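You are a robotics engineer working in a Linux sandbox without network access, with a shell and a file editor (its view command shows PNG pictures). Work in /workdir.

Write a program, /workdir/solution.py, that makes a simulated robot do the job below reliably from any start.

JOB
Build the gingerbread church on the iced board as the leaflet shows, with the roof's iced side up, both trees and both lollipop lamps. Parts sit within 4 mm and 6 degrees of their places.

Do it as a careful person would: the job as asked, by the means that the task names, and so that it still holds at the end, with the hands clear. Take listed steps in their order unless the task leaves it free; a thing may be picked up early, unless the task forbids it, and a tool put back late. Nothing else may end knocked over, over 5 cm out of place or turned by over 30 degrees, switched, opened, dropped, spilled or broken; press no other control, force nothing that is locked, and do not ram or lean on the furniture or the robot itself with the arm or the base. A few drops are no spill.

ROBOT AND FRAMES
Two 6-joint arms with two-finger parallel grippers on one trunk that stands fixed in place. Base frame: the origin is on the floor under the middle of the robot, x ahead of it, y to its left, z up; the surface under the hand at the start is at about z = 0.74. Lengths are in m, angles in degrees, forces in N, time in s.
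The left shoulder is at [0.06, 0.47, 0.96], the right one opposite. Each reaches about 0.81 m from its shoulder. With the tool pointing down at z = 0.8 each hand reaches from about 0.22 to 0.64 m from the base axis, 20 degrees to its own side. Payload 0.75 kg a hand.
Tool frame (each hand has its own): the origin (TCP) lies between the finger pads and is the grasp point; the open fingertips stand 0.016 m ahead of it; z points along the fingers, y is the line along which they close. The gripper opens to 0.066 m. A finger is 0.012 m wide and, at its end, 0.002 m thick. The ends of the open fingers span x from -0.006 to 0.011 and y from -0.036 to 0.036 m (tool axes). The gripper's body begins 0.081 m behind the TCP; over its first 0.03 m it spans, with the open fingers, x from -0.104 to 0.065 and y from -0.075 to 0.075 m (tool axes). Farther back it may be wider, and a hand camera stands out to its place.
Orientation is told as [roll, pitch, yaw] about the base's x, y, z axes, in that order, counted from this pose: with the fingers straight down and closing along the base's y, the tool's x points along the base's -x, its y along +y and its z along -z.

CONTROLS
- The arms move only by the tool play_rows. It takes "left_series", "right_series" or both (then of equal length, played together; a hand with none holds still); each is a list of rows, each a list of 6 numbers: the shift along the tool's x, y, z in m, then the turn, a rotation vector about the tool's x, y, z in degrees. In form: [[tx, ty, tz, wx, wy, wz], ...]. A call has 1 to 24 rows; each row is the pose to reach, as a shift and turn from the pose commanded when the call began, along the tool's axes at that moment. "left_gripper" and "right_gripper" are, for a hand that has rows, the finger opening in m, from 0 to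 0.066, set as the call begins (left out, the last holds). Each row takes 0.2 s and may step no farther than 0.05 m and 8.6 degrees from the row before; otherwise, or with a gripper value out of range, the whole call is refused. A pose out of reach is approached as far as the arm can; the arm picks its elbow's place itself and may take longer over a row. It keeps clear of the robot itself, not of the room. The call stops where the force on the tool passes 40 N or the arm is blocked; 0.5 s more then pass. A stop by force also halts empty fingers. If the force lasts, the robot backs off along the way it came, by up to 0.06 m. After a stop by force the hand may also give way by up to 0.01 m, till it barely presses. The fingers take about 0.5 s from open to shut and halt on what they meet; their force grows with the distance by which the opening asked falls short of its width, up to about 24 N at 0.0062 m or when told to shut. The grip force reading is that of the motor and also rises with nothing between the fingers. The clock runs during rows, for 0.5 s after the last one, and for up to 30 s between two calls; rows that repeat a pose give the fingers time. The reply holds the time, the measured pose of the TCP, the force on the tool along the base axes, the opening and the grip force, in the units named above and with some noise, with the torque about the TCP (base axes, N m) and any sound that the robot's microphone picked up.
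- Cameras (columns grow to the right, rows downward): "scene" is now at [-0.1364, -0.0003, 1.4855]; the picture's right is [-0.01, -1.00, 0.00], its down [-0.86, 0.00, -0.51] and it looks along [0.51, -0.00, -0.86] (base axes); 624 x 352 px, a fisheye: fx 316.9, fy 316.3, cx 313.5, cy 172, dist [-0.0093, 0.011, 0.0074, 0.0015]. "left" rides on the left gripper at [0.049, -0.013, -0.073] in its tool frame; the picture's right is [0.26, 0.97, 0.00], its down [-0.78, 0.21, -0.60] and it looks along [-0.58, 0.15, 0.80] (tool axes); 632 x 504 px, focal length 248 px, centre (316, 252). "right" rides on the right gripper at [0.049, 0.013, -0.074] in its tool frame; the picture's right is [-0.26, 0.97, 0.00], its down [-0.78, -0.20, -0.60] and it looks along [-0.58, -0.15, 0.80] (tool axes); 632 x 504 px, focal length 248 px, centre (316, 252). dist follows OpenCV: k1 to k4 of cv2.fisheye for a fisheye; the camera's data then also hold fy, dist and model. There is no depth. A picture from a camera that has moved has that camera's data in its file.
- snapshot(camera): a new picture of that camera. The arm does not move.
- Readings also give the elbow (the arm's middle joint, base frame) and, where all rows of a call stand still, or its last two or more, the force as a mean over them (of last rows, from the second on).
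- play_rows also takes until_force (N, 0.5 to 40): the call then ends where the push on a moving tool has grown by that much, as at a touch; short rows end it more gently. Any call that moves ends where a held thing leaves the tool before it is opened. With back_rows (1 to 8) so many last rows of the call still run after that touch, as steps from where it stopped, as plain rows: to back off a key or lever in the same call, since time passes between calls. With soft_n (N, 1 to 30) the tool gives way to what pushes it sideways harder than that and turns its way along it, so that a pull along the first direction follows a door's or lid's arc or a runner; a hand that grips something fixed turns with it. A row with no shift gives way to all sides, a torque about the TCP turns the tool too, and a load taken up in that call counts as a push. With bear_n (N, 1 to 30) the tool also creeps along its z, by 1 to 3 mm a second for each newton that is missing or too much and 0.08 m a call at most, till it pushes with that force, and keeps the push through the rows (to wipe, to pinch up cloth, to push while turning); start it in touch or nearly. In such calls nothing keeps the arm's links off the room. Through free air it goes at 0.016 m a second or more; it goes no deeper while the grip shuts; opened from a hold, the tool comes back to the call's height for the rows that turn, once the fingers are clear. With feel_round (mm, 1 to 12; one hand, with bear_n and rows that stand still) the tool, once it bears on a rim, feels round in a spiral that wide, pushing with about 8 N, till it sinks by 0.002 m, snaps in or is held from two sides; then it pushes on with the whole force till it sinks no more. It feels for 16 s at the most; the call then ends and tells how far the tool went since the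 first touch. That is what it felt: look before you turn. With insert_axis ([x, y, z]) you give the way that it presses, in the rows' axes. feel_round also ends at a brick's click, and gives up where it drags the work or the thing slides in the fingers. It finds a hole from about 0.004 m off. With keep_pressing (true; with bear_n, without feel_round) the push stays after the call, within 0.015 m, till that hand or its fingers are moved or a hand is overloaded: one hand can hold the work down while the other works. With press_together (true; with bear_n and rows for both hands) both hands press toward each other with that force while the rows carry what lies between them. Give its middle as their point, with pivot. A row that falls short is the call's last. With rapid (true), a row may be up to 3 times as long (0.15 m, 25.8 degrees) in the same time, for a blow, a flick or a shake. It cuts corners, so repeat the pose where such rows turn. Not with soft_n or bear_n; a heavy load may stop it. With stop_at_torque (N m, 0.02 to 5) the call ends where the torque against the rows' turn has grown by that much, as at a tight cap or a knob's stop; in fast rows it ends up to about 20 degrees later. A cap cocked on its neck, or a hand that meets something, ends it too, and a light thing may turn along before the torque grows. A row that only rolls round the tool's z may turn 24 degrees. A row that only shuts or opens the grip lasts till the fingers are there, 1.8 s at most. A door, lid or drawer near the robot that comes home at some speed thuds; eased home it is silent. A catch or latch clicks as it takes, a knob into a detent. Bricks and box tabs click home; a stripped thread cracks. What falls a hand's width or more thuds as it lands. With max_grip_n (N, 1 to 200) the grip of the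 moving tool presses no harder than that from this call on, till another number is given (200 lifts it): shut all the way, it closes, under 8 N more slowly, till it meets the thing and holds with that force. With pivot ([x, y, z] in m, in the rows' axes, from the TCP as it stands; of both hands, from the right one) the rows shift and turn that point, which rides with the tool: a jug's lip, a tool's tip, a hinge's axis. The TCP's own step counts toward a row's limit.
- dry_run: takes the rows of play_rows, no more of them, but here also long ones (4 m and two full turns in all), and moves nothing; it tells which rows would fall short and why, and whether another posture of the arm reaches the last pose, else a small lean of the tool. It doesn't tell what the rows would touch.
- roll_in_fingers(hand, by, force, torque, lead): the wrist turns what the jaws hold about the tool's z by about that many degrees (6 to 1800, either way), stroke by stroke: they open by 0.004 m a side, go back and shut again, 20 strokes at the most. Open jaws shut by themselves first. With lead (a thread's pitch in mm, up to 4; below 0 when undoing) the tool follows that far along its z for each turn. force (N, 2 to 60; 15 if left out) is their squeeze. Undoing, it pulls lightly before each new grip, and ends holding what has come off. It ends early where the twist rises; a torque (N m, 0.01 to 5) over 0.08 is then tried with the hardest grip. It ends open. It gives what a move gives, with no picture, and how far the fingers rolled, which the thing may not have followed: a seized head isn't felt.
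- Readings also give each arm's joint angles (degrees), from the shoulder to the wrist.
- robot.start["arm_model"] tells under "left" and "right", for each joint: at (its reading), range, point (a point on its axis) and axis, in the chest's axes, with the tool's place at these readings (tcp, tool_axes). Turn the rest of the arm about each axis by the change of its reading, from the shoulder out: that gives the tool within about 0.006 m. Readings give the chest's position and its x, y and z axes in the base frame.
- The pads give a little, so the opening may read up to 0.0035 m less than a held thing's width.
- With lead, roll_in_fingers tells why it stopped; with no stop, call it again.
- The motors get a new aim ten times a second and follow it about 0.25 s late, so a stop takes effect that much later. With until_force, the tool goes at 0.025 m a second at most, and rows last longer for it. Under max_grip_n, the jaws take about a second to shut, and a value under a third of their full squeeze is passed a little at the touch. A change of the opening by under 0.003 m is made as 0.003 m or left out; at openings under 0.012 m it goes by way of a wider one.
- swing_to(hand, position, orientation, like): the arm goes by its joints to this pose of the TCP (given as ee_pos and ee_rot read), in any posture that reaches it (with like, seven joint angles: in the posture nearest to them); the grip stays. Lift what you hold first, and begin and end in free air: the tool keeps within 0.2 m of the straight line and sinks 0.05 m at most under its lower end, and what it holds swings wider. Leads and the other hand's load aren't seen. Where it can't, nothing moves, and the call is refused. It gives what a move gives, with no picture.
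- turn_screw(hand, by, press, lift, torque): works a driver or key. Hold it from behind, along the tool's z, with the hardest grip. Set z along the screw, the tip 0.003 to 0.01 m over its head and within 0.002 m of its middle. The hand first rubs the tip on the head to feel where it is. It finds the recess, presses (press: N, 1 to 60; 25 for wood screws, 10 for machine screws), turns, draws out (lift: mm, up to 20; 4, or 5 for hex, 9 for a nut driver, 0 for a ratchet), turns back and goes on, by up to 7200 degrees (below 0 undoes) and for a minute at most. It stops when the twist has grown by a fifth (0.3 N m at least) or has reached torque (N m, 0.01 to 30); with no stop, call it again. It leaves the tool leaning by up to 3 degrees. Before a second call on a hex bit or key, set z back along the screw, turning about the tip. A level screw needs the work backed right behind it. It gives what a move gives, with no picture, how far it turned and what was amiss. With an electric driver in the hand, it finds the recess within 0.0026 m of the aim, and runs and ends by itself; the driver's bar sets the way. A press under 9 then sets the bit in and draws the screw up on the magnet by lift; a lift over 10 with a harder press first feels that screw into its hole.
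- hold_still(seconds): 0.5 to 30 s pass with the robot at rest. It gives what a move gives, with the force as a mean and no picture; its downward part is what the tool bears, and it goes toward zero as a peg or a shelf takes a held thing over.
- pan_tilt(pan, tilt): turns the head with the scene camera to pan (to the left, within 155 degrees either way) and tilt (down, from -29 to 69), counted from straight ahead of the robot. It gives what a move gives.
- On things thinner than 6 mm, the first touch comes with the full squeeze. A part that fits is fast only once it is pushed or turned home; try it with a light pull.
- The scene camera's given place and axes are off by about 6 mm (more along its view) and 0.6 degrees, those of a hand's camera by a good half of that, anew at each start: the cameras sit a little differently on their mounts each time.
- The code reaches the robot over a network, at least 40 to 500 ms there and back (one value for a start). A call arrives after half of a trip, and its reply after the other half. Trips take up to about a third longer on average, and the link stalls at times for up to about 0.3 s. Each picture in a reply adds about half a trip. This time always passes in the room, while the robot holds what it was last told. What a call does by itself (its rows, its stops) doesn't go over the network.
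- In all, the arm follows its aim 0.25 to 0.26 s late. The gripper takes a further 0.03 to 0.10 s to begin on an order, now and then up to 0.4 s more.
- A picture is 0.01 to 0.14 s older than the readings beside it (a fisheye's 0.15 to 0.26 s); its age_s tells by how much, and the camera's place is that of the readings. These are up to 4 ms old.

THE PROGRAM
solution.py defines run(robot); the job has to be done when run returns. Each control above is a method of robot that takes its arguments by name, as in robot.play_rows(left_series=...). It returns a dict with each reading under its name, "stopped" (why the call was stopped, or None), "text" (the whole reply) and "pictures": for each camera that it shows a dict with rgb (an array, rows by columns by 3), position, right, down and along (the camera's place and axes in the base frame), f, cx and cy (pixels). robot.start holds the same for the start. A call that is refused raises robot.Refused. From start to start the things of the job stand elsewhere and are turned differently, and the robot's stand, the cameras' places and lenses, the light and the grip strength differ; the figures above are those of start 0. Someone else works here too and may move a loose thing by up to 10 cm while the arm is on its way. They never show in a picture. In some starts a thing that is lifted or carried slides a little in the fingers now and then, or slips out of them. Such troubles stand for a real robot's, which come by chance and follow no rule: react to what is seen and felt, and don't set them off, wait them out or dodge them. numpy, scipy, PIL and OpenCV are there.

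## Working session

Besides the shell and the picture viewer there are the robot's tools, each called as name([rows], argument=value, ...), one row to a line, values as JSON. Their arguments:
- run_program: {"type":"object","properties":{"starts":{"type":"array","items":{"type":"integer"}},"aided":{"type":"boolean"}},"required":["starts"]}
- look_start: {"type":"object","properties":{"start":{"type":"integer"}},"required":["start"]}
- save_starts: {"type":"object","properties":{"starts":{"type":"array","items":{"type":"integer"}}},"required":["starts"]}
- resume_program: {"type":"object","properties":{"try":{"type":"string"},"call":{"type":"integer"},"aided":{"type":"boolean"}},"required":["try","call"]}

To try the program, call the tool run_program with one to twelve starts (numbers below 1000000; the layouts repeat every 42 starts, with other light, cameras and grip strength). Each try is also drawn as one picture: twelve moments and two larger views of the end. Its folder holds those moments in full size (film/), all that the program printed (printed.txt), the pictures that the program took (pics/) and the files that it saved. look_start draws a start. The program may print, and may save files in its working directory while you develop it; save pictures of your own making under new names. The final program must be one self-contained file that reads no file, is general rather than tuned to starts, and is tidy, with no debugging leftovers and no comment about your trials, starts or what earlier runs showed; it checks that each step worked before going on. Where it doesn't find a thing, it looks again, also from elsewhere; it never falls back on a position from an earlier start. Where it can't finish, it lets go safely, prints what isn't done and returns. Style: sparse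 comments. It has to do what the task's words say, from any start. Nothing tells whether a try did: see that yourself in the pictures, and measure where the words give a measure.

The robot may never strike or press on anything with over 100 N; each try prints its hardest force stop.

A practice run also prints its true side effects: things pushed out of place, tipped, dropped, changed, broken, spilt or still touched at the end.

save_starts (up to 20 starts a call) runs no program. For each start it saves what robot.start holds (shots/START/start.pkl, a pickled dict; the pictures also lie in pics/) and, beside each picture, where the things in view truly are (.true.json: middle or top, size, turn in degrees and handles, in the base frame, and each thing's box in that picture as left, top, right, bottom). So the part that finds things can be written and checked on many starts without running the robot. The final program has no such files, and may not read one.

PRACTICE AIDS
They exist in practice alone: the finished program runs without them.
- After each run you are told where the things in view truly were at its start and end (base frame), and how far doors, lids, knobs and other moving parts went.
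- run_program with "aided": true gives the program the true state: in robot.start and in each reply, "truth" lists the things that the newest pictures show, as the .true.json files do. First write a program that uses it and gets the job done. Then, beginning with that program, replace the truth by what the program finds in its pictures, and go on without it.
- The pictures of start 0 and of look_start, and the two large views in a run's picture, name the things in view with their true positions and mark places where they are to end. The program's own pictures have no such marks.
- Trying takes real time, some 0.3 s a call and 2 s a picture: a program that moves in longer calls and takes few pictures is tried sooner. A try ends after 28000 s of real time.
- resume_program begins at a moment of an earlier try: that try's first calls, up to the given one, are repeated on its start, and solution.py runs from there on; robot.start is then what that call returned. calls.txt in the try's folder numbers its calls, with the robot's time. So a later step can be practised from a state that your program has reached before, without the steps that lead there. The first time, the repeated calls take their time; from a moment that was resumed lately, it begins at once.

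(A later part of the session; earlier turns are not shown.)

```bash
cd /workdir && grep RESULT runs/060_start*/log.txt | python3 -c "
import sys,numpy as np
R=[]
for l in sys.stdin:
    a=l.split('RESULT')[1].split()
    R.append([float(x) for x in a[:10]]+[int(l.split('start')[1].split('/')[0])])
R=np.array(R)
t=np.hypot(R[:,8],R[:,9])
for k in range(8):
    m=R[:,0]==k
    print(k,m.sum(),'ok<5',(t[m]<5).mean().round(2),'ok<2',(t[m]<2).mean().round(2))
print('all',(t<5).mean())
for s in np.unique(R[:,10]):
    m=R[:,10]==s; print(s,m.sum(),(t[m]<5).mean().round(2))
for lo,hi in [(0,8),(8,25),(25,45),(45,90)]:
    m=(R[:,2]>=lo)&(R[:,2]<hi); print('pitch',lo,m.sum(),(t[m]<5).mean().round(2))
for lo,hi in [(-2,0),(0,.6),(.6,1.2),(1.2,2),(2,3),(3,5)]:
    m=(R[:,5]>=lo)&(R[:,5]<hi); print('z',lo,m.sum(),(t[m]<5).mean().round(2))
for lo,hi in [(0,3),(3,5),(5,7),(7,10)]:
    m=(R[:,1]>=lo)&(R[:,1]<hi); print('calls',lo,m.sum(),(t[m]<5).mean().round(2))
r=np.hypot(R[:,3],R[:,4])
for lo,hi in [(0,.3),(.3,.5),(.5,.8),(.8,3)]:
    m=(r>=lo)&(r<hi); print('off',lo,m.sum(),(t[m]<5).mean().round(2))
"
```

```text
0 16 ok<5 0.56 ok<2 0.31
1 23 ok<5 0.52 ok<2 0.3
2 19 ok<5 0.26 ok<2 0.21
3 19 ok<5 0.63 ok<2 0.47
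4 20 ok<5 0.35 ok<2 0.25
5 28 ok<5 0.61 ok<2 0.43
6 18 ok<5 0.44 ok<2 0.39
7 13 ok<5 0.54 ok<2 0.38
all 0.4935897435897436
45.0 16 0.56
47.0 20 0.5
52.0 20 0.45
56.0 20 0.4
60.0 20 0.6
70.0 20 0.35
80.0 20 0.5
81.0 20 0.6
pitch 0 74 0.46
pitch 8 62 0.55
pitch 25 12 0.33
pitch 45 8 0.62
z -2 35 0.43
z 0 25 0.44
z 0.6 33 0.45
z 1.2 28 0.5
z 2 15 0.53
z 3 20 0.7
calls 0 16 0.44
calls 3 39 0.51
calls 5 77 0.51
calls 7 24 0.46
off 0 28 0.43
off 0.3 41 0.54
off 0.5 58 0.47
off 0.8 29 0.55
```

```bash
cd /workdir && cat src/j_work.py
```

```text
# ---------------------------------------------------------------- the work

DOUBTFUL = 2


def squeeze(kind, width):
    """In N. A lamp's head and the spire dent, and plates crack when they are pressed edge to edge."""
    return {'lollipop': 3, 'spire': 5}.get(kind, 8 if width > 25 else 18)


class Builder(Planner):
    """Finds the parts, carries each to its place and checks it there."""

    def __init__(self, robot):
        super().__init__(robot)
        self.goals, self.confirmed = leaflet(), None

    def find_from_above(self, body):
        for hand in self.hands:
            self.park(hand)
        for pan, tilt in ((0, 52), (0, 42), (25, 55), (-25, 55)):
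            self.robot.pan_tilt(pan=pan, tilt=tilt)
            if self.find_big(self.picture('scene', self.head), body):
                return
        raise Failed('the %s was not found' % body.kind)

    def overview(self, hand, spot, bodies, error, distance=260):
        """A picture from high up, searched for the parts that are missing. Returns whether it fitted."""
        picture = self.watch(hand, spot, bodies, error, (distance - 20, distance + 20), elevations=(45, 88), room=28)
        for part in self.parts if picture else ():
            if not part.known:
                self.hunt(part, picture, hand.camera)
        return bool(picture)

    def calibrate(self, hand, tray):
        """Looks at a tray and at the board from three sides each. Returns whether the pictures agree."""
        outward = 1 if hand.side == 'left' else -1
        error = np.eye(len(self.world.P))[np.r_[hand.joints.slot, hand.camera.slot]]
        error *= np.repeat([300, 100, 1 / MM], [6, 3, 3])[:, None]
        tours = {tray: [(-50, 100, 30, 290), (-190, 30, 20, 260), (-190, 170, 20, 260)], self.board: [(0, 0, 0, 260)] * 3}
        for body, stops in tours.items():
            bodies = [b for b in self.things if body in (b, b.parent)]
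            fitted = [self.overview(hand, apply(body.pose, np.array([x, outward * y, z]) * MM), bodies, error, distance)
                      for x, y, z, distance in stops]
            if sum(fitted) < 2:
                return False
        return True

    def survey(self):
        for hand in self.hands:
            self.anchor(hand, self.home(hand))
        for body in (*self.trays, self.board):
            self.find_from_above(body)
        self.leaflet_anchor = self.trays[0].pose
        for hand, tray in zip(self.hands, self.trays):
            saved = self.world.save()
            for _ in range(4):
                if self.calibrate(hand, tray):
                    break
                self.world.load(saved)
                for body in (tray, self.board):
                    self.find_from_above(body)
            else:
                raise Failed("the %s camera's pictures do not agree" % hand.side)
            self.park(hand)
        self.surveyed = True
        for part in self.parts:
            if not part.known:
                part.local = self.trays[part.kind != 'lollipop'].pose @ shift(-210)
                with contextlib.suppress(Failed):
                    self.search(part)

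    def free_hand_near(self, spot):
        return min((hand for hand in self.hands if not hand.held), key=lambda hand: norm(SHOULDER[hand.side] - spot))

    def pose_error(self, body, against):
        error = self.error_rows(body, [against], moved(EYE, body.middle), [20, 20, 20])
        return error * (np.r_[norm(np.cross(body.pose[:3, 2], np.eye(3))), 1, 1, 1][:, None] if body.kind in BARRELS else 1)

    def confirm(self, body, views=3, tolerance=1.3):
        """Looks from a few sides; returns whether the body is where it is thought to be."""
        hand, fits, placed = self.free_hand_near(body.middle), [], body.parent is self.board
        self.park(self.other(hand))
        for _ in range(views):
            error = self.pose_error(body, self.board if placed else hand.camera)
            if self.watch(hand, body.middle, [body] + [self.board] * placed, error, suspects=[body]) and body.seen > 20:
                fits.append(body.fit)
                if body.fit > World.GOOD and self.uncertainty(error) < tolerance:
                    break
        body.strikes, self.confirmed = 0, body
        if placed:
            return not fits or max(fits) > World.FAIR + 0.05
        return len(fits) > 0 and np.mean(fits[-2:]) > World.GOOD - 0.05

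    def lose(self, part):
        self.world.attach(part, None, part.pose, spread(0, 0))
        part.known = False
        for goal in self.goals:
            goal.part = None if goal.part is part else goal.part

    def search(self, part):
        """Looks over the table, first where the part was last."""
        last = np.r_[part.middle[:2], TABLE]
        spots = [np.array([x, y, TABLE]) for x in (0.3, 0.45, 0.6) for y in np.arange(-0.5, 0.7, 0.16)]
        for spot in ([last, last] if last[0] > 0.1 else []) + sorted(spots, key=lambda spot: norm(spot - last)):
            hand = self.free_hand_near(spot)
            self.park(self.other(hand))
            self.overview(hand, spot, [self.board], np.zeros((1, len(self.world.P))), 240)
            if part.known and self.confirm(part):
                return
            part.known = False
        raise Failed('the %s was not found' % part.kind)

    def draw_board_near(self):
        """Slides the board toward the robot by a lamp socket, so that both arms reach all of it."""
        board, T = self.board, self.board.pose
        front = apply(T, board.shape.corners)[:, 0].min()
        way = min(T[0, 3] - 0.35, front - (self.leaflet_anchor[0, 3] - 0.28)) / MM

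        def run_up(b):
            gaps = [b.shape.clearance(BOARD_SLAB.skin, inv(b.pose) @ shift(-d) @ T) for d in np.arange(0, max(way, 0) + 5, 5)]
            return next((5 * k - 5 for k, gap in enumerate(gaps) if gap < min(gaps[0] - 1, 5)), way)

        for part in self.parts:
            if part.known and not part.parent and run_up(part) < way - 25:
                self.put_aside(part, [(board.shape, shift(-way) @ T)])
        way = min(run_up(b) for b in self.things if b.known and not b.parent and b is not board)
        if way < 25:
            return
        G = np.array([shift(u, FRONT_V, 7) @ spin @ turn('y', tilt) @ DOWN @ shift(-3, 0, -12)
                      for u in LAMP_U for spin in SPINS for tilt in (-30, -15, 0, 15, 30)])
        stage = Stage(self.hands, T[None], norm(G[:, :3, 3]) / (40 * MM) + 8 * G[:, 2, 2], G, [34] * len(G), [34] * len(G), 0,
                      self.obstacles())
        best = stage.settle(np.array([reach_cost(hand, np.array([T @ G, shift(-way) @ T @ G])) for hand in self.hands]))
        if best:
            hand = self.hands[best[0]]
            self.park(self.other(hand))
            self.close_on(hand, board, G[best[1]], 18)
            before = hand.tool.pose
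            self.line(hand, shift(-way) @ before, 8)
            after = moved(board.pose, (hand.tool.pose - before)[:3, 3] * [1, 1, 0])
            self.world.attach(board, None, after, level(5, 2, 0.3, 0.5), moved(EYE, hand.tool.pose[:3, 3]))
            self.let_go(hand, 40)
            self.look(hand, [board])
            board.strikes = DOUBTFUL if board.fit < World.GOOD else 0
            self.park(hand)

    def pinch(self, hand, width):
        """Asks for a stick's very width until the fingers catch it; asked for less, they would crush it."""
        for _ in range(14):
            self.grip(hand, width + 0.1, 5, max_grip_n=200)
            if not hand.empty(width):
                return
            self.grip(hand, self.rng.uniform(9, 14), 3)

    def close_on(self, hand, body, G, width):
        before, around = body.pose @ G @ shift(z=-BACK_OFF), self.obstacles([body], [self.other(hand)])
        narrow = max((opened(body.kind, width, room) for room in (ROOM_TO_GRASP, 12, ROOM_TO_LET_GO)),
                     key=lambda w: w / 10 + around.clearance(gripper_skin(w), body.pose @ G, 4))
        obstacles = self.obstacles(arms=[self.other(hand)])
        free = [w for w in (Hand.WIDE, 45) if obstacles.clearance(hand.skin(hand.solve(before)[0], w)) > 10]
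        self.go(hand, before, max(free + [narrow]))
        expected = body.middle
        self.look(hand, [body] * (self.other(hand).held is not body))
        unlike, self.confirmed = body.seen > 25 and body.fit < World.FAIR and body is not self.confirmed, None
        if unlike or norm(body.middle - expected) > 6 * MM:
            body.strikes = DOUBTFUL
            raise Failed('the %s is not where it was' % body.kind)
        self.grip(hand, narrow)
        for _ in range(3):
            self.line(hand, body.pose @ G @ shift(z=-22))
            self.line(hand, body.pose @ G, 6)
            if apart(hand.tool.pose, body.pose @ G)[0] < 3:
                break
        if width < Hand.THIN:
            self.pinch(hand, width)
        else:
            self.grip(hand, 0, 6, max_grip_n=squeeze(body.kind, width))
        if hand.empty(width) or hand.opening > width + 2:
            self.let_go(hand, narrow)
            self.world.loosen(body, spread(3, 4) if body in self.parts else level(3, 4))
            body.strikes = DOUBTFUL
            raise Failed('the fingers missed the ' + body.kind)

    def take(self, hand, part, G, width):
        self.close_on(hand, part, G, width)
        slid = expm(logm(inv(part.pose @ G) @ hand.tool.pose) * [0, 1, 0, 1, 0, 1])
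        self.world.attach(part, hand.tool, hand.tool.pose @ inv(G @ slid), spread((1, 2, 1), (1, 0.3, 1)), hand.tool.pose)
        hand.held, hand.width = part, width

    def pick_up(self, part, lift):
        """Takes a part, wherever it is to go. Returns the hand, or None if neither can."""
        G, widths, costs = grasps(part.kind)
        stage = self.picking(part, G, widths, costs + 0.5 * self.rng.random(len(costs)), lift)
        if not (best := stage.settle(0)):
            return None
        hand = self.hands[best[0]]
        self.park(self.other(hand))
        self.take(hand, part, inv(part.pose) @ stage.chosen[best] @ G[best[1]], widths[best[1]])
        return hand

    def put_aside(self, part, keep_clear=(), goal=None):
        """Lays a part on the open table and finds it there. Returns whether it could be picked up."""
        hand = self.holder(part)
        if not hand and self.confirm(part) and (hand := self.pick_up(part, 40)):
            self.line(hand, shift(z=40) @ hand.tool.pose, 7)
        if hand:
            self.set_down(hand, keep_clear, goal)
            self.search(part)
        return bool(hand)

    def let_go(self, hand, opening):
        self.follow(hand, [hand.q])  # An arm that still presses would spring aside.
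        if hand.held:
            self.grip(hand, hand.width + 3.2, 4)  # Between close fingers it cannot start to topple.
        self.grip(hand, opening, 3)
        hand.held = None
        self.line(hand, hand.tool.pose @ shift(z=-BACK_OFF), 7)

    def measure_held(self, hand, against, focus, tolerance, keep_clear=()):
        """Looks at the held part with the other hand until its pose is known well enough."""
        part, watcher = hand.held, self.other(hand)
        self.world.loosen(part, spread((0.5, 3, 0.5), (1.5, 0.1, 1.5)), hand.tool.pose)
        spin = 0 if part.kind in BARRELS else part.shape.radius / MM / 2
        error = self.error_rows(part, against, moved(part.pose, focus - part.pose[:3, 3]), [20, 20, spin])
        bodies = [part] + [b for b in against if b.shape]
        for _ in range(3):
            seen = self.watch(watcher, focus, bodies, error, suspects=bodies, extra=keep_clear)
            fits = {b: b.fit for b in bodies if b.seen > 25 and seen}
            if min(fits.values(), default=0) > World.FAIR and self.uncertainty(error) < tolerance:
                return
        if min(fits.values(), default=1) < World.FAIR:
            raise Failed('things do not look as expected around the held ' + part.kind)

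    def measure_over(self, goal, hand, T):
        """Measures the held part against what it is to stand on, leaving the way to the tool pose T free."""
        self.look(hand, [self.board])
        way = gripper(T, Hand.WIDE) + gripper(T @ shift(z=-BACK_OFF), Hand.WIDE) + gripper(shift(z=goal.hover) @ T, Hand.WIDE)
        self.measure_held(hand, [g.part for g in goal.supports] or [self.board], hand.held.pose[:3, 3] - [0, 0, 10 * MM], 0.9, way)

    def carry(self, part, goal):
        """Brings the part above its place. Returns the hand and the pose, relative to the target, to let go at."""
        for k in range(8):
            if hand := self.holder(part):
                self.park(self.other(hand))
            holds, release, cost = self.plan(part, goal)
            awkward = not holds or part.kind == 'lollipop' and cost > 16 and not k
            if awkward and part.kind in BARRELS and self.put_aside(part, goal=goal):
                continue
            if not holds:
                raise Failed('no way to carry the ' + part.kind)
            if not hand:
                hand, G, width, _ = holds[0]
                self.park(self.other(hand))
                self.take(hand, part, G, width)
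                self.line(hand, shift(z=40) @ hand.tool.pose, 7)
                continue
            planned, other = inv(part.local), self.other(hand)
            if len(holds) > 1:
                _, G, width, at = holds[1]
                self.go(hand, at @ planned)
                self.measure_held(hand, [other.camera], part.middle, 1.5)
            else:
                T = self.board.pose @ goal.target() @ release @ planned
                self.go(hand, shift(z=goal.hover) @ T)
                self.measure_over(goal, hand, T)
            mm, degrees = apart(planned, inv(part.local))
            if mm > 4 or degrees > 7:
                continue
            if len(holds) == 1:
                return hand, release
            self.take(other, part, G, width)
            self.let_go(hand, opened(part.kind, hand.width, ROOM_TO_GRASP))
        raise Failed('the %s never came to lie well in a hand' % part.kind)

    def glance(self, goal, hand):
        """The other hand looks again, from where it is. Returns whether it clearly saw the held part."""
        self.world.loosen(hand.held, spread((0.1, 1, 0.1), (0.5, 0.03, 0.5)), hand.tool.pose)
        self.look(self.other(hand), [hand.held] + [g.part for g in goal.supports])
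        return hand.held.seen > 40 and hand.held.fit > World.FAIR

    def peck(self, goal, hand, place, top, bottom):
        """Lines the part up just above a tight passage and sinks, barely pressing. Returns whether it got through."""
        part = hand.held

        def height():
            return (part.pose - place(0))[2, 3] / MM

        for k in range(5):
            above, low = (place(top + lift) @ inv(part.local) for lift in (10, 3))
            self.follow(hand, self.line_path(hand, hand.tool.pose, above, 4) + self.line_path(hand, above, low, 4))
            if not k:
                self.glance(goal, hand)
            point = part.pose[:3, 3] + [0, 0, top * MM / 3]
            off = logm(moved(place(top + 3), -point) @ inv(moved(part.pose, -point)))
            if not top or norm(off * [15, 15, 30, 1 / MM, 1 / MM, 0]) < 0.6 + 0.15 * k:
                break
        level = (top + 3 + height()) / 2
        for aim in [*np.arange(top - 3.5, -2, -1.5), -2.5]:
            self.sink(hand, level - aim)
            level = aim
            if height() - aim > goal.lag:
                return False
            if bottom and height() < bottom - 4:
                break
        return True

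    def seat(self, goal, hand, release):
        """Lowers the part into its place, measuring anew wherever it catches, and lets go."""
        part, aim = hand.held, np.zeros(2)

        def place(lift):
            return shift(*aim, lift) @ self.board.pose @ goal.target(lift) @ release

        def height():
            return (part.pose - place(0))[2, 3] / MM

        def rise(to):
            self.line(hand, shift(z=max(to - height(), 0)) @ hand.tool.pose, 4)

        def measure():
            self.world.loosen(self.board, level(0.1, 0.4))
            for support in goal.supports:
                self.world.loosen(support.part, spread(0.4, 0.3))
            self.measure_over(goal, hand, place(0) @ inv(part.local))
            return True

        def landed(check):
            return (height() < 3 and check()
                    and (apply(part.pose, part.shape.corners) - apply(place(0), part.shape.corners))[:, 2].max() < 2 * MM)

        try:
            for attempt in range(10):
                gates, aim = goal.ahead(height()), 0.15 * attempt * self.rng.uniform(-1, 1, 2)
                if attempt or height() < gates[0][0] + 7:
                    rise(gates[0][0] + 10)
                    measure()
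                for gate in gates:
                    if not self.peck(goal, hand, place, *gate):
                        break
                if landed(lambda: self.glance(goal, hand)) or landed(measure):
                    break
            else:
                raise Failed('the %s does not go in' % part.kind)
        except Failed:
            rise(goal.hover)
            raise
        if part.kind == 'lollipop':
            self.stand_up(goal, hand)
        self.leave(goal, hand)

    def stand_up(self, goal, hand, height=1.5):
        """Holds a lamp upright in the middle of its socket; let go any other way, it topples and wedges aslant."""
        part = hand.held
        for k in range(6):
            plumb = expm(np.r_[np.cross(part.pose[:3, 2], [0, 0, 1]), 0, 0, 0]) @ part.pose
            plumb[:3, 3] = (self.board.pose @ goal.at)[:3, 3]
            above, low = (shift(z=height + lift) @ plumb @ inv(part.local) for lift in (4.5, 0))
            self.follow(hand, self.line_path(hand, hand.tool.pose, above, 2) + self.line_path(hand, above, low, 1.5))
            if k < 2:
                self.glance(goal, hand)
            off = logm(inv(shift(z=height) @ plumb) @ part.pose)
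            if norm(off * [60, 60, 0, 1 / MM, 1 / MM, 0.6 / MM]) < 0.6 + 0.1 * k:
                break

    def leave(self, goal, hand):
        """Lets go of the part in its place and looks at what it and its supports do."""
        part, world, supports = hand.held, self.world, [g.part for g in goal.supports]
        world.attach(part, self.board, self.board.pose @ goal.target(), spread(goal.play, 0.8))
        goal.part = part
        self.let_go(hand, opened(part.kind, hand.width, ROOM_TO_LET_GO))
        world.loosen(self.board, level(0.1, 0.3))
        for support in supports:
            world.loosen(support, spread((1, 0.3, 0.3), 0.3))
        fits = []
        for looker in (self.other(hand), hand):
            self.look(looker, [part, *supports])
            fits += [part.fit] if part.seen > 25 else []
        if min(fits, default=0) < World.GOOD - 0.05:
            part.strikes = DOUBTFUL

    def buried(self, part):
        """Whether parts of later steps lie on it."""
        placed = [g.part for g in self.goals if g.part]
        later = placed[placed.index(part) + 1:] if part in placed else []
        return max(self.world.overlap(part, shift(z=z) @ part.pose, later) for z in (4, 8, 12)) > 1.5

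    def straighten(self, goal):
        """Has a close look at a part that seems to stand off, and if it does, puts it in anew."""
        part = goal.part
        goal.nudges -= 1
        self.world.loosen(part, spread(1.5, 1.5))
        release = goal.releases[0][0]
        if not self.confirm(part):
            self.lose(part)
        elif goal.crooked() and (hand := self.pick_up(part, release[2, 3] / MM + goal.gates[-1][0] + 10)):
            if part.kind == 'lollipop':
                self.measure_over(goal, hand, hand.tool.pose)
                self.stand_up(goal, hand)
                self.leave(goal, hand)
            else:
                self.seat(goal, hand, release)

    def inspect(self):
        """Looks the finished church over once more, the parts that topple easily first."""
        goals = [goal for goal in self.goals if not self.buried(goal.part)]
        for goal in goals:
            self.world.loosen(goal.part, spread(goal.play, 0.5))
        for goal in goals[::-1]:
            if self.uncertainty(self.pose_error(goal.part, self.board)) > 1.2 and not self.confirm(goal.part, 2, 1):
                goal.part.strikes = DOUBTFUL

    def tidy_up(self):
        """Parks the arms and has another look at all that is in doubt."""
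        for hand in self.hands:
            if hand.held and hand.empty(hand.width):
                self.lose(hand.held)
                hand.held = None
        for hand in sorted(self.hands, key=lambda hand: bool(hand.held)):
            self.park(hand)
        for body in sorted(self.things, key=lambda body: -body.middle[2] if body in self.parts else -9):
            doubtful = body.known and body.strikes >= DOUBTFUL and not self.holder(body)
            if doubtful and not self.buried(body) and not self.confirm(body):
                if body in self.parts:
                    self.lose(body)
                elif body is self.board or any(part.parent is body for part in self.parts):
                    saved = self.world.save()
                    self.find_from_above(body)
                    if not self.confirm(body):
                        self.world.load(saved)
        for goal in self.goals:
            if goal.part and (goal.part.parent is not self.board or goal.miss() > 3 and not self.buried(goal.part)):
                goal.part = None

    def install(self, goal):
        spare = [p for p in self.parts if p.kind == goal.kind and p not in [g.part for g in self.goals]]
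        spare.sort(key=lambda p: (not self.holder(p), not p.known, norm(p.middle - self.board.middle)))
        part = spare[0 if self.holder(spare[0]) else goal.setbacks // 2 % len(spare)]
        if not part.known:
            goal.setbacks += 2
            self.search(part)
            goal.setbacks -= 2
        elif not part.parent and not self.confirm(part):
            self.lose(part)
            raise Failed('the %s is not where it was' % part.kind)
        self.seat(goal, *self.carry(part, goal))

    def build(self):
        self.survey()
        for _ in range(3):
            with contextlib.suppress(Failed):
                self.tidy_up()
                self.draw_board_near()
        inspected, goal = False, self.goals[0]
        while goal.setbacks < 7:
            try:
                self.tidy_up()
                busy = any(hand.held for hand in self.hands)
                askew = [g for g in self.goals if g.part and g.nudges and g.crooked() and not busy and not self.buried(g.part)]
                empty = [g for g in self.goals if not g.part]
                if askew or empty:
                    inspected, goal = False, (askew + empty)[0]
                    (self.straighten if askew else self.install)(goal)
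                elif inspected:
                    return
                else:
                    self.inspect()
                    inspected = True
            except Failed as problem:
                goal.setbacks += 1
                print('Trying again:', problem)
        raise Failed('the %s could not be put in its place' % goal.kind)

    def set_down(self, hand, keep_clear=(), goal=None):
        """Lays what the hand holds on a spot of the table with room around it, ready to be taken to the goal."""
        part, options = hand.held, []
        obstacles, things = self.obstacles([part], [self.other(hand)], keep_clear), Obstacles([*self.world.placed([part]), *keep_clear])
        skin = np.r_[gripper_skin(opened(part.kind, hand.width, ROOM_TO_GRASP)), placed_skin(part.shape.skin, part.local)]
        for k, (x, y, yaw, tilt, roll) in enumerate(self.rng.uniform((-220, -720, 0, 0, 0), (50, 300, 360, 80, 360), (2000, 5))):
            T = turn('z', yaw) @ (turn('y', tilt) @ DOWN @ turn('z', roll) if k % 2 else hand.tool.pose)
            T[:3, 3] += apply(self.leaflet_anchor, np.array([x, y, 0]) * MM) - apply(T @ part.local, part.shape.middle)
            T[2, 3] += TABLE + 3 * MM - (apply(T, skin[:, :3])[:, 2] - skin[:, 3]).min()
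            cost = reach_cost(hand, np.array([T, shift(z=50) @ T, T @ shift(z=-BACK_OFF)]))
            if np.isfinite(cost):
                height, room = apply(T @ part.local, part.shape.middle)[2] / MM, things.clearance(part.shape.skin, T @ part.local, 70)
                options.append((cost + height / 2 - room / 10, T))
        free = (T for _, T in sorted(options, key=lambda option: option[0]) if obstacles.clearance(skin, T) > 2)
        spots = list(itertools.islice(free, 14))
        if goal:
            spots.sort(key=lambda T: self.plan(types.SimpleNamespace(kind=part.kind, parent=None, pose=T @ part.local), goal)[2])
        for T in spots:
            if self.travel(hand, hand.solve(shift(z=50) @ T)[0]):
                self.line(hand, T, 5)
                break
        self.lose(part)
        self.let_go(hand, opened(part.kind, hand.width, ROOM_TO_GRASP))

    def finish(self):
        """Frees and parks the hands, and tells what is not done."""
        for hand in self.hands:
            with contextlib.suppress(Failed):
                if hand.held:
                    self.set_down(hand)
            with contextlib.suppress(Failed):
                self.park(hand)
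        for goal in self.goals:
            if not goal.part or goal.miss() > 1:
                print('Not done: %s %s.' % (goal.kind, 'sits askew' if goal.part else 'is not in its place'))


def run(robot):
    builder = Builder(robot)
    try:
        builder.build()
    except Failed as problem:
        print('Giving up:', problem)
    builder.finish()
```

```bash
cd /workdir && sed -n 555,580p runs/060_start45/log.txt | cut -c1-220; cat src/i_plan.py
```

```text
# ---------------------------------------------------------------- grasps and hand-overs

SPINS = [turn('z', a) for a in range(0, 360, 15)]
SYMMETRIES = {'roof panel': [EYE], 'cap': SPINS[::6], 'spire': SPINS, 'lollipop': SPINS,
              'candy cane': SPINS + [S @ turn('x', 180) for S in SPINS]}
# Where round things may be held: height on the axis, width, cost.
BARRELS = {'lollipop': [(58, 17.8, 0), (40, 4.1, 14), (28, 4.1, 14), (18, 4.1, 15)],
           'spire': [(74, 17, 0), (55, 22.5, 0.6), (40, 28.4, 0.6), (25, 34.3, 0.6), (7, 39.2, 0.5)],
           'candy cane': [(z, 11.8, z / 40) for z in (0, 15, 30, 45)]}
# Where plates may be held by their edges: x, z, width.
EDGES = {'gable': [(53.3, 46, 19.3)], 'nave wall': [(64.3, 25, 11.2)], 'lower tree half': [(0, 5, 51.8)],
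         'upper tree half': [(0, 5, 51.8)], 'lower tower wall': [(0, 72, 32.6), (28.8, 72, 10.2)],
         'upper tower wall': [(0, 53, 32.6), (28.8, 53, 10.2)], 'cross': [(0, 23.5, 27.6), (0, 10, 8.2), (0, 33, 8.2)]}
PAD = np.array([(x, 0, z) for x in (-1, 3, 7) for z in (-6, -1, 4, 9, 14)]) * MM
BACK_OFF, ROOM_TO_GRASP, ROOM_TO_LET_GO = 45, 16, 9


def symmetries(kind):
    return np.array(SYMMETRIES.get(kind, SPINS[::12]))


def face_grasps(shape, sides):
    run, pitch = np.arange(-110, 110), min(10, shape.radius / MM / 6)
    for tilt, offset in itertools.product(range(-120, 121, 15), np.arange(-7, 8) * pitch):
        start = moved(EYE, shape.middle) @ turn('y', tilt) @ DOWN @ shift(offset)
        inside = shape.distance(apply(start, np.outer(run, [0, 0, MM]))) < 0
        for depth, side in itertools.product((-6, 3, 12) if inside.any() else (), sides):
            G = start @ shift(z=run[inside.argmax()] + depth) @ side @ shift(-3)
            cover = np.mean(shape.distance(apply(G, PAD)) < 0)
            if cover > 0.45:
                yield G, 6, 6 * (1 - cover) ** 2 + abs(G[0, 3]) / (50 * MM) + abs(tilt) / 150


def edge_grasps(kind):
    for (x, z, width), angle, side in itertools.product(EDGES.get(kind, ()), range(0, 360, 15), (90, -90)):
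        for reach in (5, 13.8) if kind == 'cross' else (13.8,) if 45 <= angle % 180 <= 135 else ():
            G = shift(x, 0, z) @ turn('x', angle) @ DOWN @ turn('z', side) @ shift(-3, 0, -reach)
            yield G, width, (0.6 + reach / 15 if kind == 'cross' else 4) + abs(angle % 180 - 90) / 100


def round_grasps(kind):
    for (height, width, cost), tilt, reach in itertools.product(BARRELS[kind], range(-135, 136, 15), (1, 6, 10, 12.5)):
        yield shift(z=height) @ turn('y', tilt) @ DOWN @ shift(-3, 0, -reach), width, cost + (reach / 11) ** 3 / 2 + abs(tilt) / 150


def cap_grasps():
    for tilt, offset, reach in itertools.product(range(-75, 76, 15), (-20, -10, 0, 10, 20), (8, 12)):
        yield shift(offset, 0, 2.5) @ turn('y', tilt) @ DOWN @ shift(-3, 0, -reach), 58, abs(offset) / 25 + abs(tilt) / 100
    for spin, tilt, side in itertools.product((0, 45), (-20, 0, 20), SPINS[::12]):
        yield turn('z', spin) @ shift(0, 23.3, 9) @ turn('y', tilt) @ DOWN @ side @ shift(-3, 0, -12.5), 6, 2


@functools.cache
def grasps(kind):
    """Tool poses in the part's frame, the widths held, and costs."""
    shape = SHAPES[kind]
    found = (round_grasps(kind) if kind in BARRELS else cap_grasps() if kind == 'cap' else
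             [*face_grasps(shape, SPINS[::12] if kind == 'roof panel' else [EYE]), *edge_grasps(kind)])
    found = [(G, width, cost) for G, width, cost in found if shape.clearance(gripper_skin(round(width) + 2), G, 3) > -0.3]
    if kind in BARRELS:
        found = [(G, width, cost) for G, width, cost in found for skin in [gripper_skin(opened(kind, width, ROOM_TO_LET_GO))]
                 if all(shape.clearance(skin, G @ shift(z=-back), 3) > 2 for back in (10, 20, 30, 40))]
    return [np.array(column) for column in zip(*found)]


def gripper_balls(G, widths):
    """A rough hull of the gripper at each grasp: centres and radii."""
    balls = np.array([(x, e * y, z, r) for x, y, z, r in ((3, 3, 8, 4), (2, 5, -8, 9), (0, 14, -45, 20), (0, 52, -92, 24))
                      for e in (1, -1)] + [(0, 0, -110, 36), (-70, 0, -115, 30), (46, 0, -86, 17), (0, 0, -170, 34)], float)
    centres = balls[:, :3] + widths[:, None, None] / 2 * np.outer(np.r_[[1, -1] * 3, [0] * 6], [0, 1, 0])
    return (centres @ G[:, :3, :3].transpose(0, 2, 1) + G[:, None, :3, 3] / MM).astype(np.float32), balls[:, 3]


def pair_costs(kind, G, widths, H, other_widths):
    """For each grasp G and each grasp H: a cost of holding both at once, and which symmetry H takes for it."""
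    (A, radii), stride = gripper_balls(G, widths), 3 if kind in BARRELS else 1
    S = symmetries(kind)[::stride]
    room = np.full((len(S), len(G), len(H)), 40, np.float32)
    for s, turned in enumerate(S):
        B = gripper_balls(turned @ H, other_widths)[0]
        for a, b in itertools.product(range(len(radii)), repeat=2):
            squares = dot(A[:, a], A[:, a])[:, None] + dot(B[:, b], B[:, b]) - 2 * A[:, a] @ B[:, b].T
            np.minimum(room[s], np.sqrt(np.abs(squares)) - radii[a] - radii[b], out=room[s])
    # Fingers that point at each other from left and right suit the two arms best.
    cosine = np.einsum('ai,sbi->sab', G[:, :3, 2], (S[:, None] @ H)[..., :3, 2])
    costs = np.where(room > 7, 3 + 16 / np.maximum(room, 7) + 1.5 * np.abs(cosine + 0.3), np.inf)
    return costs.min(0).astype(np.float32), (stride * costs.argmin(0)).astype(np.int8)


@functools.cache
def all_pair_costs(kind):
    return pair_costs(kind, *grasps(kind)[:2], *grasps(kind)[:2])


def reach_cost(hand, ways):
    """Of a series of tool poses (first axis) that the arm is to pass in straight lines."""
    q, margin = hand.solve(ways)
    margin = np.where(np.abs(q - q[0]).max((0, -1)) < 50 * DEG, margin.min(0), -1)
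    return np.where(margin > 2, (np.maximum(22 - margin, 0) / 12) ** 2, np.inf)


def opened(kind, width, room):
    """The opening around a width; a finger that goes into a slot has little room."""
    in_slot = kind.endswith(('wall', 'gable')) and width > 6
    return min(round(width) + (min(room, 5) if in_slot else room), Hand.WIDE)


class Stage:
    """The ways to hold a part where it is picked up or set down; clearance is checked only on demand."""

    def __init__(self, hands, poses, extras, G, widths, openings, lift, obstacles, graze=0.8):
        self.hands, self.poses, self.widths, self.openings = hands, poses, widths, openings
        self.obstacles, self.graze = obstacles, graze
        T = poses[:, None] @ G
        self.ways = np.array([T, T @ shift(z=-15), T @ shift(z=-BACK_OFF), *(shift(z=lift * t) @ T for t in (0.15, 0.5, 1))])
        self.options = np.array([[reach_cost(hand, ways) for ways in self.ways.swapaxes(0, 1)] for hand in hands]) + extras
        self.costs, self.chosen = self.options.min(1), {}

    def check(self, h, g):
        hand, options = self.hands[h], self.options[h, :, g]
        order = np.argsort(options)[:np.isfinite(options).sum()]
        centres, radii = gripper_balls(self.ways[0, order, g], np.full(len(order), self.openings[g]))
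        room = self.obstacles.distance(centres.reshape(-1, 3) * MM, 36 * MM).reshape(-1, len(radii)) / MM
        self.costs[h, g], self.chosen[h, g] = np.inf, None
        for s in order[(room > 0.7 * radii).all(1)][:12]:
            least = 7
            for k, q in enumerate(hand.solve(self.ways[:, s, g])[0]):
                skin = hand.skin(q, self.openings[g] if k < 3 else self.widths[g], loaded=False)
                least = min(least, self.obstacles.clearance(skin, reach=7))
                cost = options[s] + (7 - least) ** 2 / 15 + 8 * max(0.8 - least, 0)
                if least < -self.graze or cost > self.costs[h, g] - 0.2:
                    break
            else:
                self.costs[h, g], self.chosen[h, g] = cost, self.poses[s]

    def settle(self, rest):
        """Checks the cheapest holds, given the cost of the rest of the way, until the best one is sure."""
        while True:
            h, g = np.unravel_index((self.costs + rest).argmin(), self.costs.shape)
            if (self.costs + rest)[h, g] == np.inf:
                return None
            if (h, g) in self.chosen:
                return h, g
            self.check(h, g)


class Planner(Sight):
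    """Chooses the chain of grasps that takes a part to its place."""

    def meeting(self, kind, giver, G, width, H, other_width, obstacles):
        """A pose of the part in which the other hand can take it by H."""
        taker = self.other(giver)
        for (A, a), (B, b) in itertools.permutations(((G, width), (H, other_width))):
            holding, coming = Obstacles(gripper(A, a)), gripper_skin(opened(kind, b, ROOM_TO_GRASP))
            if any(holding.clearance(coming, B @ shift(z=-back), 12) < 3.5 + back / 6 for back in (0, 20, BACK_OFF)):
                return None
        T = np.tile(EYE, (2500, 1, 1))
        T[:, :3, :3] = Rotation.from_quat(self.rng.standard_normal((len(T), 4))).as_matrix()
        T[:, :3, 3] = self.rng.uniform([0.3, -0.12, 0.9], [0.42, 0.12, 1.08], (len(T), 3))
        cost = 6 * T[:, 2, 3] + sum(reach_cost(hand, np.array([T @ K, T @ K @ shift(z=-BACK_OFF)]))
                                    for hand, K in ((giver, G), (taker, H)))
        for k in np.argsort(cost)[:min(25, np.isfinite(cost).sum())]:
            postures = [(hand, hand.solve(T[k] @ np.array([K, K @ shift(z=-BACK_OFF)]))[0]) for hand, K in ((giver, G), (taker, H))]
            skins = [np.concatenate([hand.skin(q, Hand.WIDE, False) for q in qs]) for hand, qs in postures]
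            arms = [Obstacles([link for q in qs for link in hand.arm(q)]) for hand, qs in postures]
            if all(o.clearance(skin) > 22 for o, skin in zip([obstacles] * 3 + arms, [placed_skin(SHAPES[kind].skin, T[k])] + skins + skins[::-1])):
                return T[k]
        return None

    def picking(self, part, G, widths, costs, lift):
        upright = turn('z', np.arctan2(part.pose[2, 1], part.pose[2, 0]) / DEG * (part.kind in BARRELS))
        openings = [opened(part.kind, w, ROOM_TO_LET_GO) for w in widths]
        return Stage(self.hands, part.pose @ upright @ symmetries(part.kind), costs, G, widths, openings, lift,
                     self.obstacles([part]), 0.8 if part.parent else 2.8)

    def plan(self, part, goal):
        """Returns the holds (hand, grasp, width, the part's pose when taken), the pose to let go at, and the cost."""
        kind, holder = part.kind, self.holder(part)
        G, widths, costs = grasps(kind)
        jitter = min(goal.setbacks, 1.5) * np.random.default_rng(goal.setbacks).random(len(costs))
        costs = np.where(widths < Hand.THIN, np.inf, costs + jitter)
        pairs, turns = all_pair_costs(kind)
        if holder:
            row = pair_costs(kind, inv(part.local)[None], np.array([holder.width]), G, widths)
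            G, widths, costs = np.r_[G, [inv(part.local)]], np.r_[widths, holder.width], np.r_[costs, 0]
            pairs, turns = np.pad(np.r_[pairs, row[0]], ((0, 0), (0, 1)), constant_values=np.inf), np.r_[turns, row[1]]
        obstacles, S, target = self.obstacles([part]), symmetries(kind), self.board.pose @ goal.target()
        openings = [opened(kind, w, ROOM_TO_LET_GO) for w in widths]
        releases = np.array([R @ turned for R, _ in goal.releases for turned in S])
        place = Stage(self.hands, target @ releases, np.repeat([c for _, c in goal.releases], len(S))[:, None] + 2 * costs, G,
                      widths, openings, goal.hover, obstacles)
        pick = self.picking(part, G, widths, 0.7 * costs, 40)
        if holder:
            first = self.hands.index(holder), len(G) - 1
            pick.costs[:] = np.inf
            pick.costs[first], pick.chosen[first] = 0, part.pose
        pairs, meetings = np.array([pairs + 0.7 * costs] * 2, np.float32), {}
        for _ in range(150):
            chain = cheapest_chain(pick, pairs, place)
            if not chain:
                break
            steps = [(h, a, b) for (h, a), (_, b) in zip(chain, chain[1:])]
            for h, a, b in set(steps) - set(meetings):
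                meetings[h, a, b] = self.meeting(kind, self.hands[h], G[a], widths[a], S[turns[a, b]] @ G[b], widths[b], obstacles)
                if meetings[h, a, b] is None:
                    alike = [(norm(G[:, :3, 3] - G[k, :3, 3]) < 11 * MM) & (norm(G[:, :3, :3] - G[k, :3, :3]).max(1) < 0.1)
                             for k in (a, b)]
                    pairs[h] += 0.4 * np.outer(*alike)
                    pairs[h, a, b] = np.inf
            if all(meetings[step] is not None for step in steps):
                (h, g), twist = chain[0], inv(part.pose) @ pick.chosen[chain[0]]
                holds = [(self.hands[h], twist @ G[g], widths[g], part.pose)]
                for h, a, b in steps:
                    at, twist = meetings[h, a, b] @ inv(twist), twist @ S[turns[a, b]]
                    holds.append((self.hands[1 - h], twist @ G[b], widths[b], at))
                cost = pick.costs[chain[0]] + 12 * len(steps) + place.costs[chain[-1]]
                return holds, inv(target) @ place.chosen[chain[-1]] @ inv(twist), cost
        return [], None, np.inf


def cheapest_chain(pick, pairs, place):
    """The (hand, grasp) pairs from picking to placing, with at most three hand-overs."""
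    def spread_out(costs, matrices):
        stages = [costs]
        for _ in range(3):
            stages.append(np.array([(c[c < np.inf, None] + m[c < np.inf]).min(0, initial=np.inf)
                                    for c, m in zip(stages[-1], matrices)])[::-1])
        return np.array(stages)

    while True:
        arrivals = spread_out(pick.costs.astype(np.float32), pairs)
        last = place.settle(arrivals.min(0))
        if not last:
            return None
        chain = [last]
        for before in arrivals[:arrivals[:, last[0], last[1]].argmin()][::-1]:
            h, g = 1 - chain[0][0], chain[0][1]
            chain.insert(0, (h, (before[h] + pairs[h, :, g]).argmin()))
        if chain[0] in pick.chosen:
            return chain
        pick.check(*chain[0])
        pick.settle(spread_out(place.costs.astype(np.float32), pairs[::-1].transpose(0, 2, 1)).min(0))


# ---------------------------------------------------------------- the leaflet

class Goal:
    """A place on the board. `gates` are the heights (top, bottom) above the release between which the way is tight."""

    def __init__(self, kind, at, gates, supports=(), releases=((EYE, 0),)):
        self.kind, self.at, self.gates, self.supports, self.releases = kind, at, gates, supports, releases
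        self.hover, self.part, self.setbacks = gates[0][0] + 13, None, 0
        self.play, self.nudges, self.askew = (5, 8, 0.7) if kind == 'lollipop' else (0.8, 3, 0.9)
        self.lag = 1.8 if supports and kind != 'cross' else 3

    def ahead(self, height):
        """The gates that a part at this height has not yet passed."""
        return [(top, bottom) for top, bottom in self.gates if height > bottom - 3.5 or not bottom]

    def miss(self, at=None):
        """How far the part is from its place, as a share of what is allowed."""
        off, middle = inv(self.at if at is None else at) @ self.part.local, self.part.shape.middle
        degrees = np.arccos(min(off[2, 2], 1)) / DEG if self.kind in BARRELS else apart(off, EYE)[1]
        return max(norm(apply(off, middle) - middle) / (4 * MM), degrees / 6)

    def crooked(self):
        """Whether the part stands off in a way that putting it in anew would mend."""
        return self.miss() > self.askew and all(g.part for g in self.supports) and self.miss(self.target()) > 0.5

    def target(self, lift=0):
        """The place on the board, shifted and turned to suit where the supports really stand."""
        rows, offsets = [[0, 0, 2 * MM]], [0]
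        for support in self.supports:
            point = apply(inv(support.at), self.at[:3, 3] + [0, 0, lift * MM]) * [1, 0, 1]
            nominal = apply(support.at, point)
            x, y, _ = nominal - self.at[:3, 3]
            rows += [[1, 0, -y], [0, 1, x]]
            offsets += list(apply(support.part.local, point) - nominal)[:2]
        x, y, yaw = np.linalg.lstsq(np.array(rows), np.array(offsets))[0]
        return pose((turn('z', yaw / DEG) @ self.at)[:3, :3], self.at[:3, 3] + [x, y, 0])


def leaflet():
    across, tower, nave = turn('z', 90), shift(TOWER_U, AXIS_V), shift(NAVE_U, AXIS_V)
    gables = [Goal('gable', shift(u, AXIS_V) @ across, [(8, 0)]) for u in GABLE_U]
    naves = [Goal('nave wall', nave @ shift(y=v), [(76, 68), (41, 33), (0, 0)], gables) for v in (40, -40)]
    lower = [Goal('lower tower wall', tower @ shift(u) @ across, [(8, 0)]) for u in (20, -20)]
    upper = [Goal('upper tower wall', tower @ shift(y=v), [(125, 125), (62, 62), (0, 0)], lower) for v in (20, -20)]
    roof = [Goal('roof panel', nave @ turn('z', a) @ shift(0, -54.3, 57.6) @ turn('x', -45) @ shift(y=-2.93), [(7, 0)], gables,
                 [(shift(0, 2.93, 0.5) @ turn('x', tilt) @ shift(y=-2.93), tilt / 5) for tilt in (1, 5, 9, 12, 15, 18)])
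            for a in (180, 0)]
    cap = Goal('cap', tower @ shift(z=125.4), [(6, 0)], lower + upper)
    cane = Goal('candy cane', nave @ shift(z=117.3) @ turn('y', 90), [(4, 0)], gables,
                [(shift(-rise), rise / 4) for rise in (0, 2, 4)])
    spire = Goal('spire', tower @ shift(z=130.7), [(8, 0)], [cap])
    cross = Goal('cross', tower @ shift(z=211.5), [(9, 0)], [spire], [(shift(z=3.5), 0)])
    trunks = [Goal('lower tree half', shift(u, FRONT_V), [(8, 0)]) for u in TREE_U]
    lamps = [Goal('lollipop', shift(u, FRONT_V), [(9, 0)], releases=[(shift(z=4.2), 0)]) for u in LAMP_U[::-1]]
    crowns = [Goal('upper tree half', trunk.at @ across, [(42, 42), (14, 0)], [trunk], [(shift(z=20), 0)]) for trunk in trunks]
    return [*gables, *naves, *lower, *upper, *roof, cap, cane, spire, cross, *trunks, *crowns, *lamps]
```

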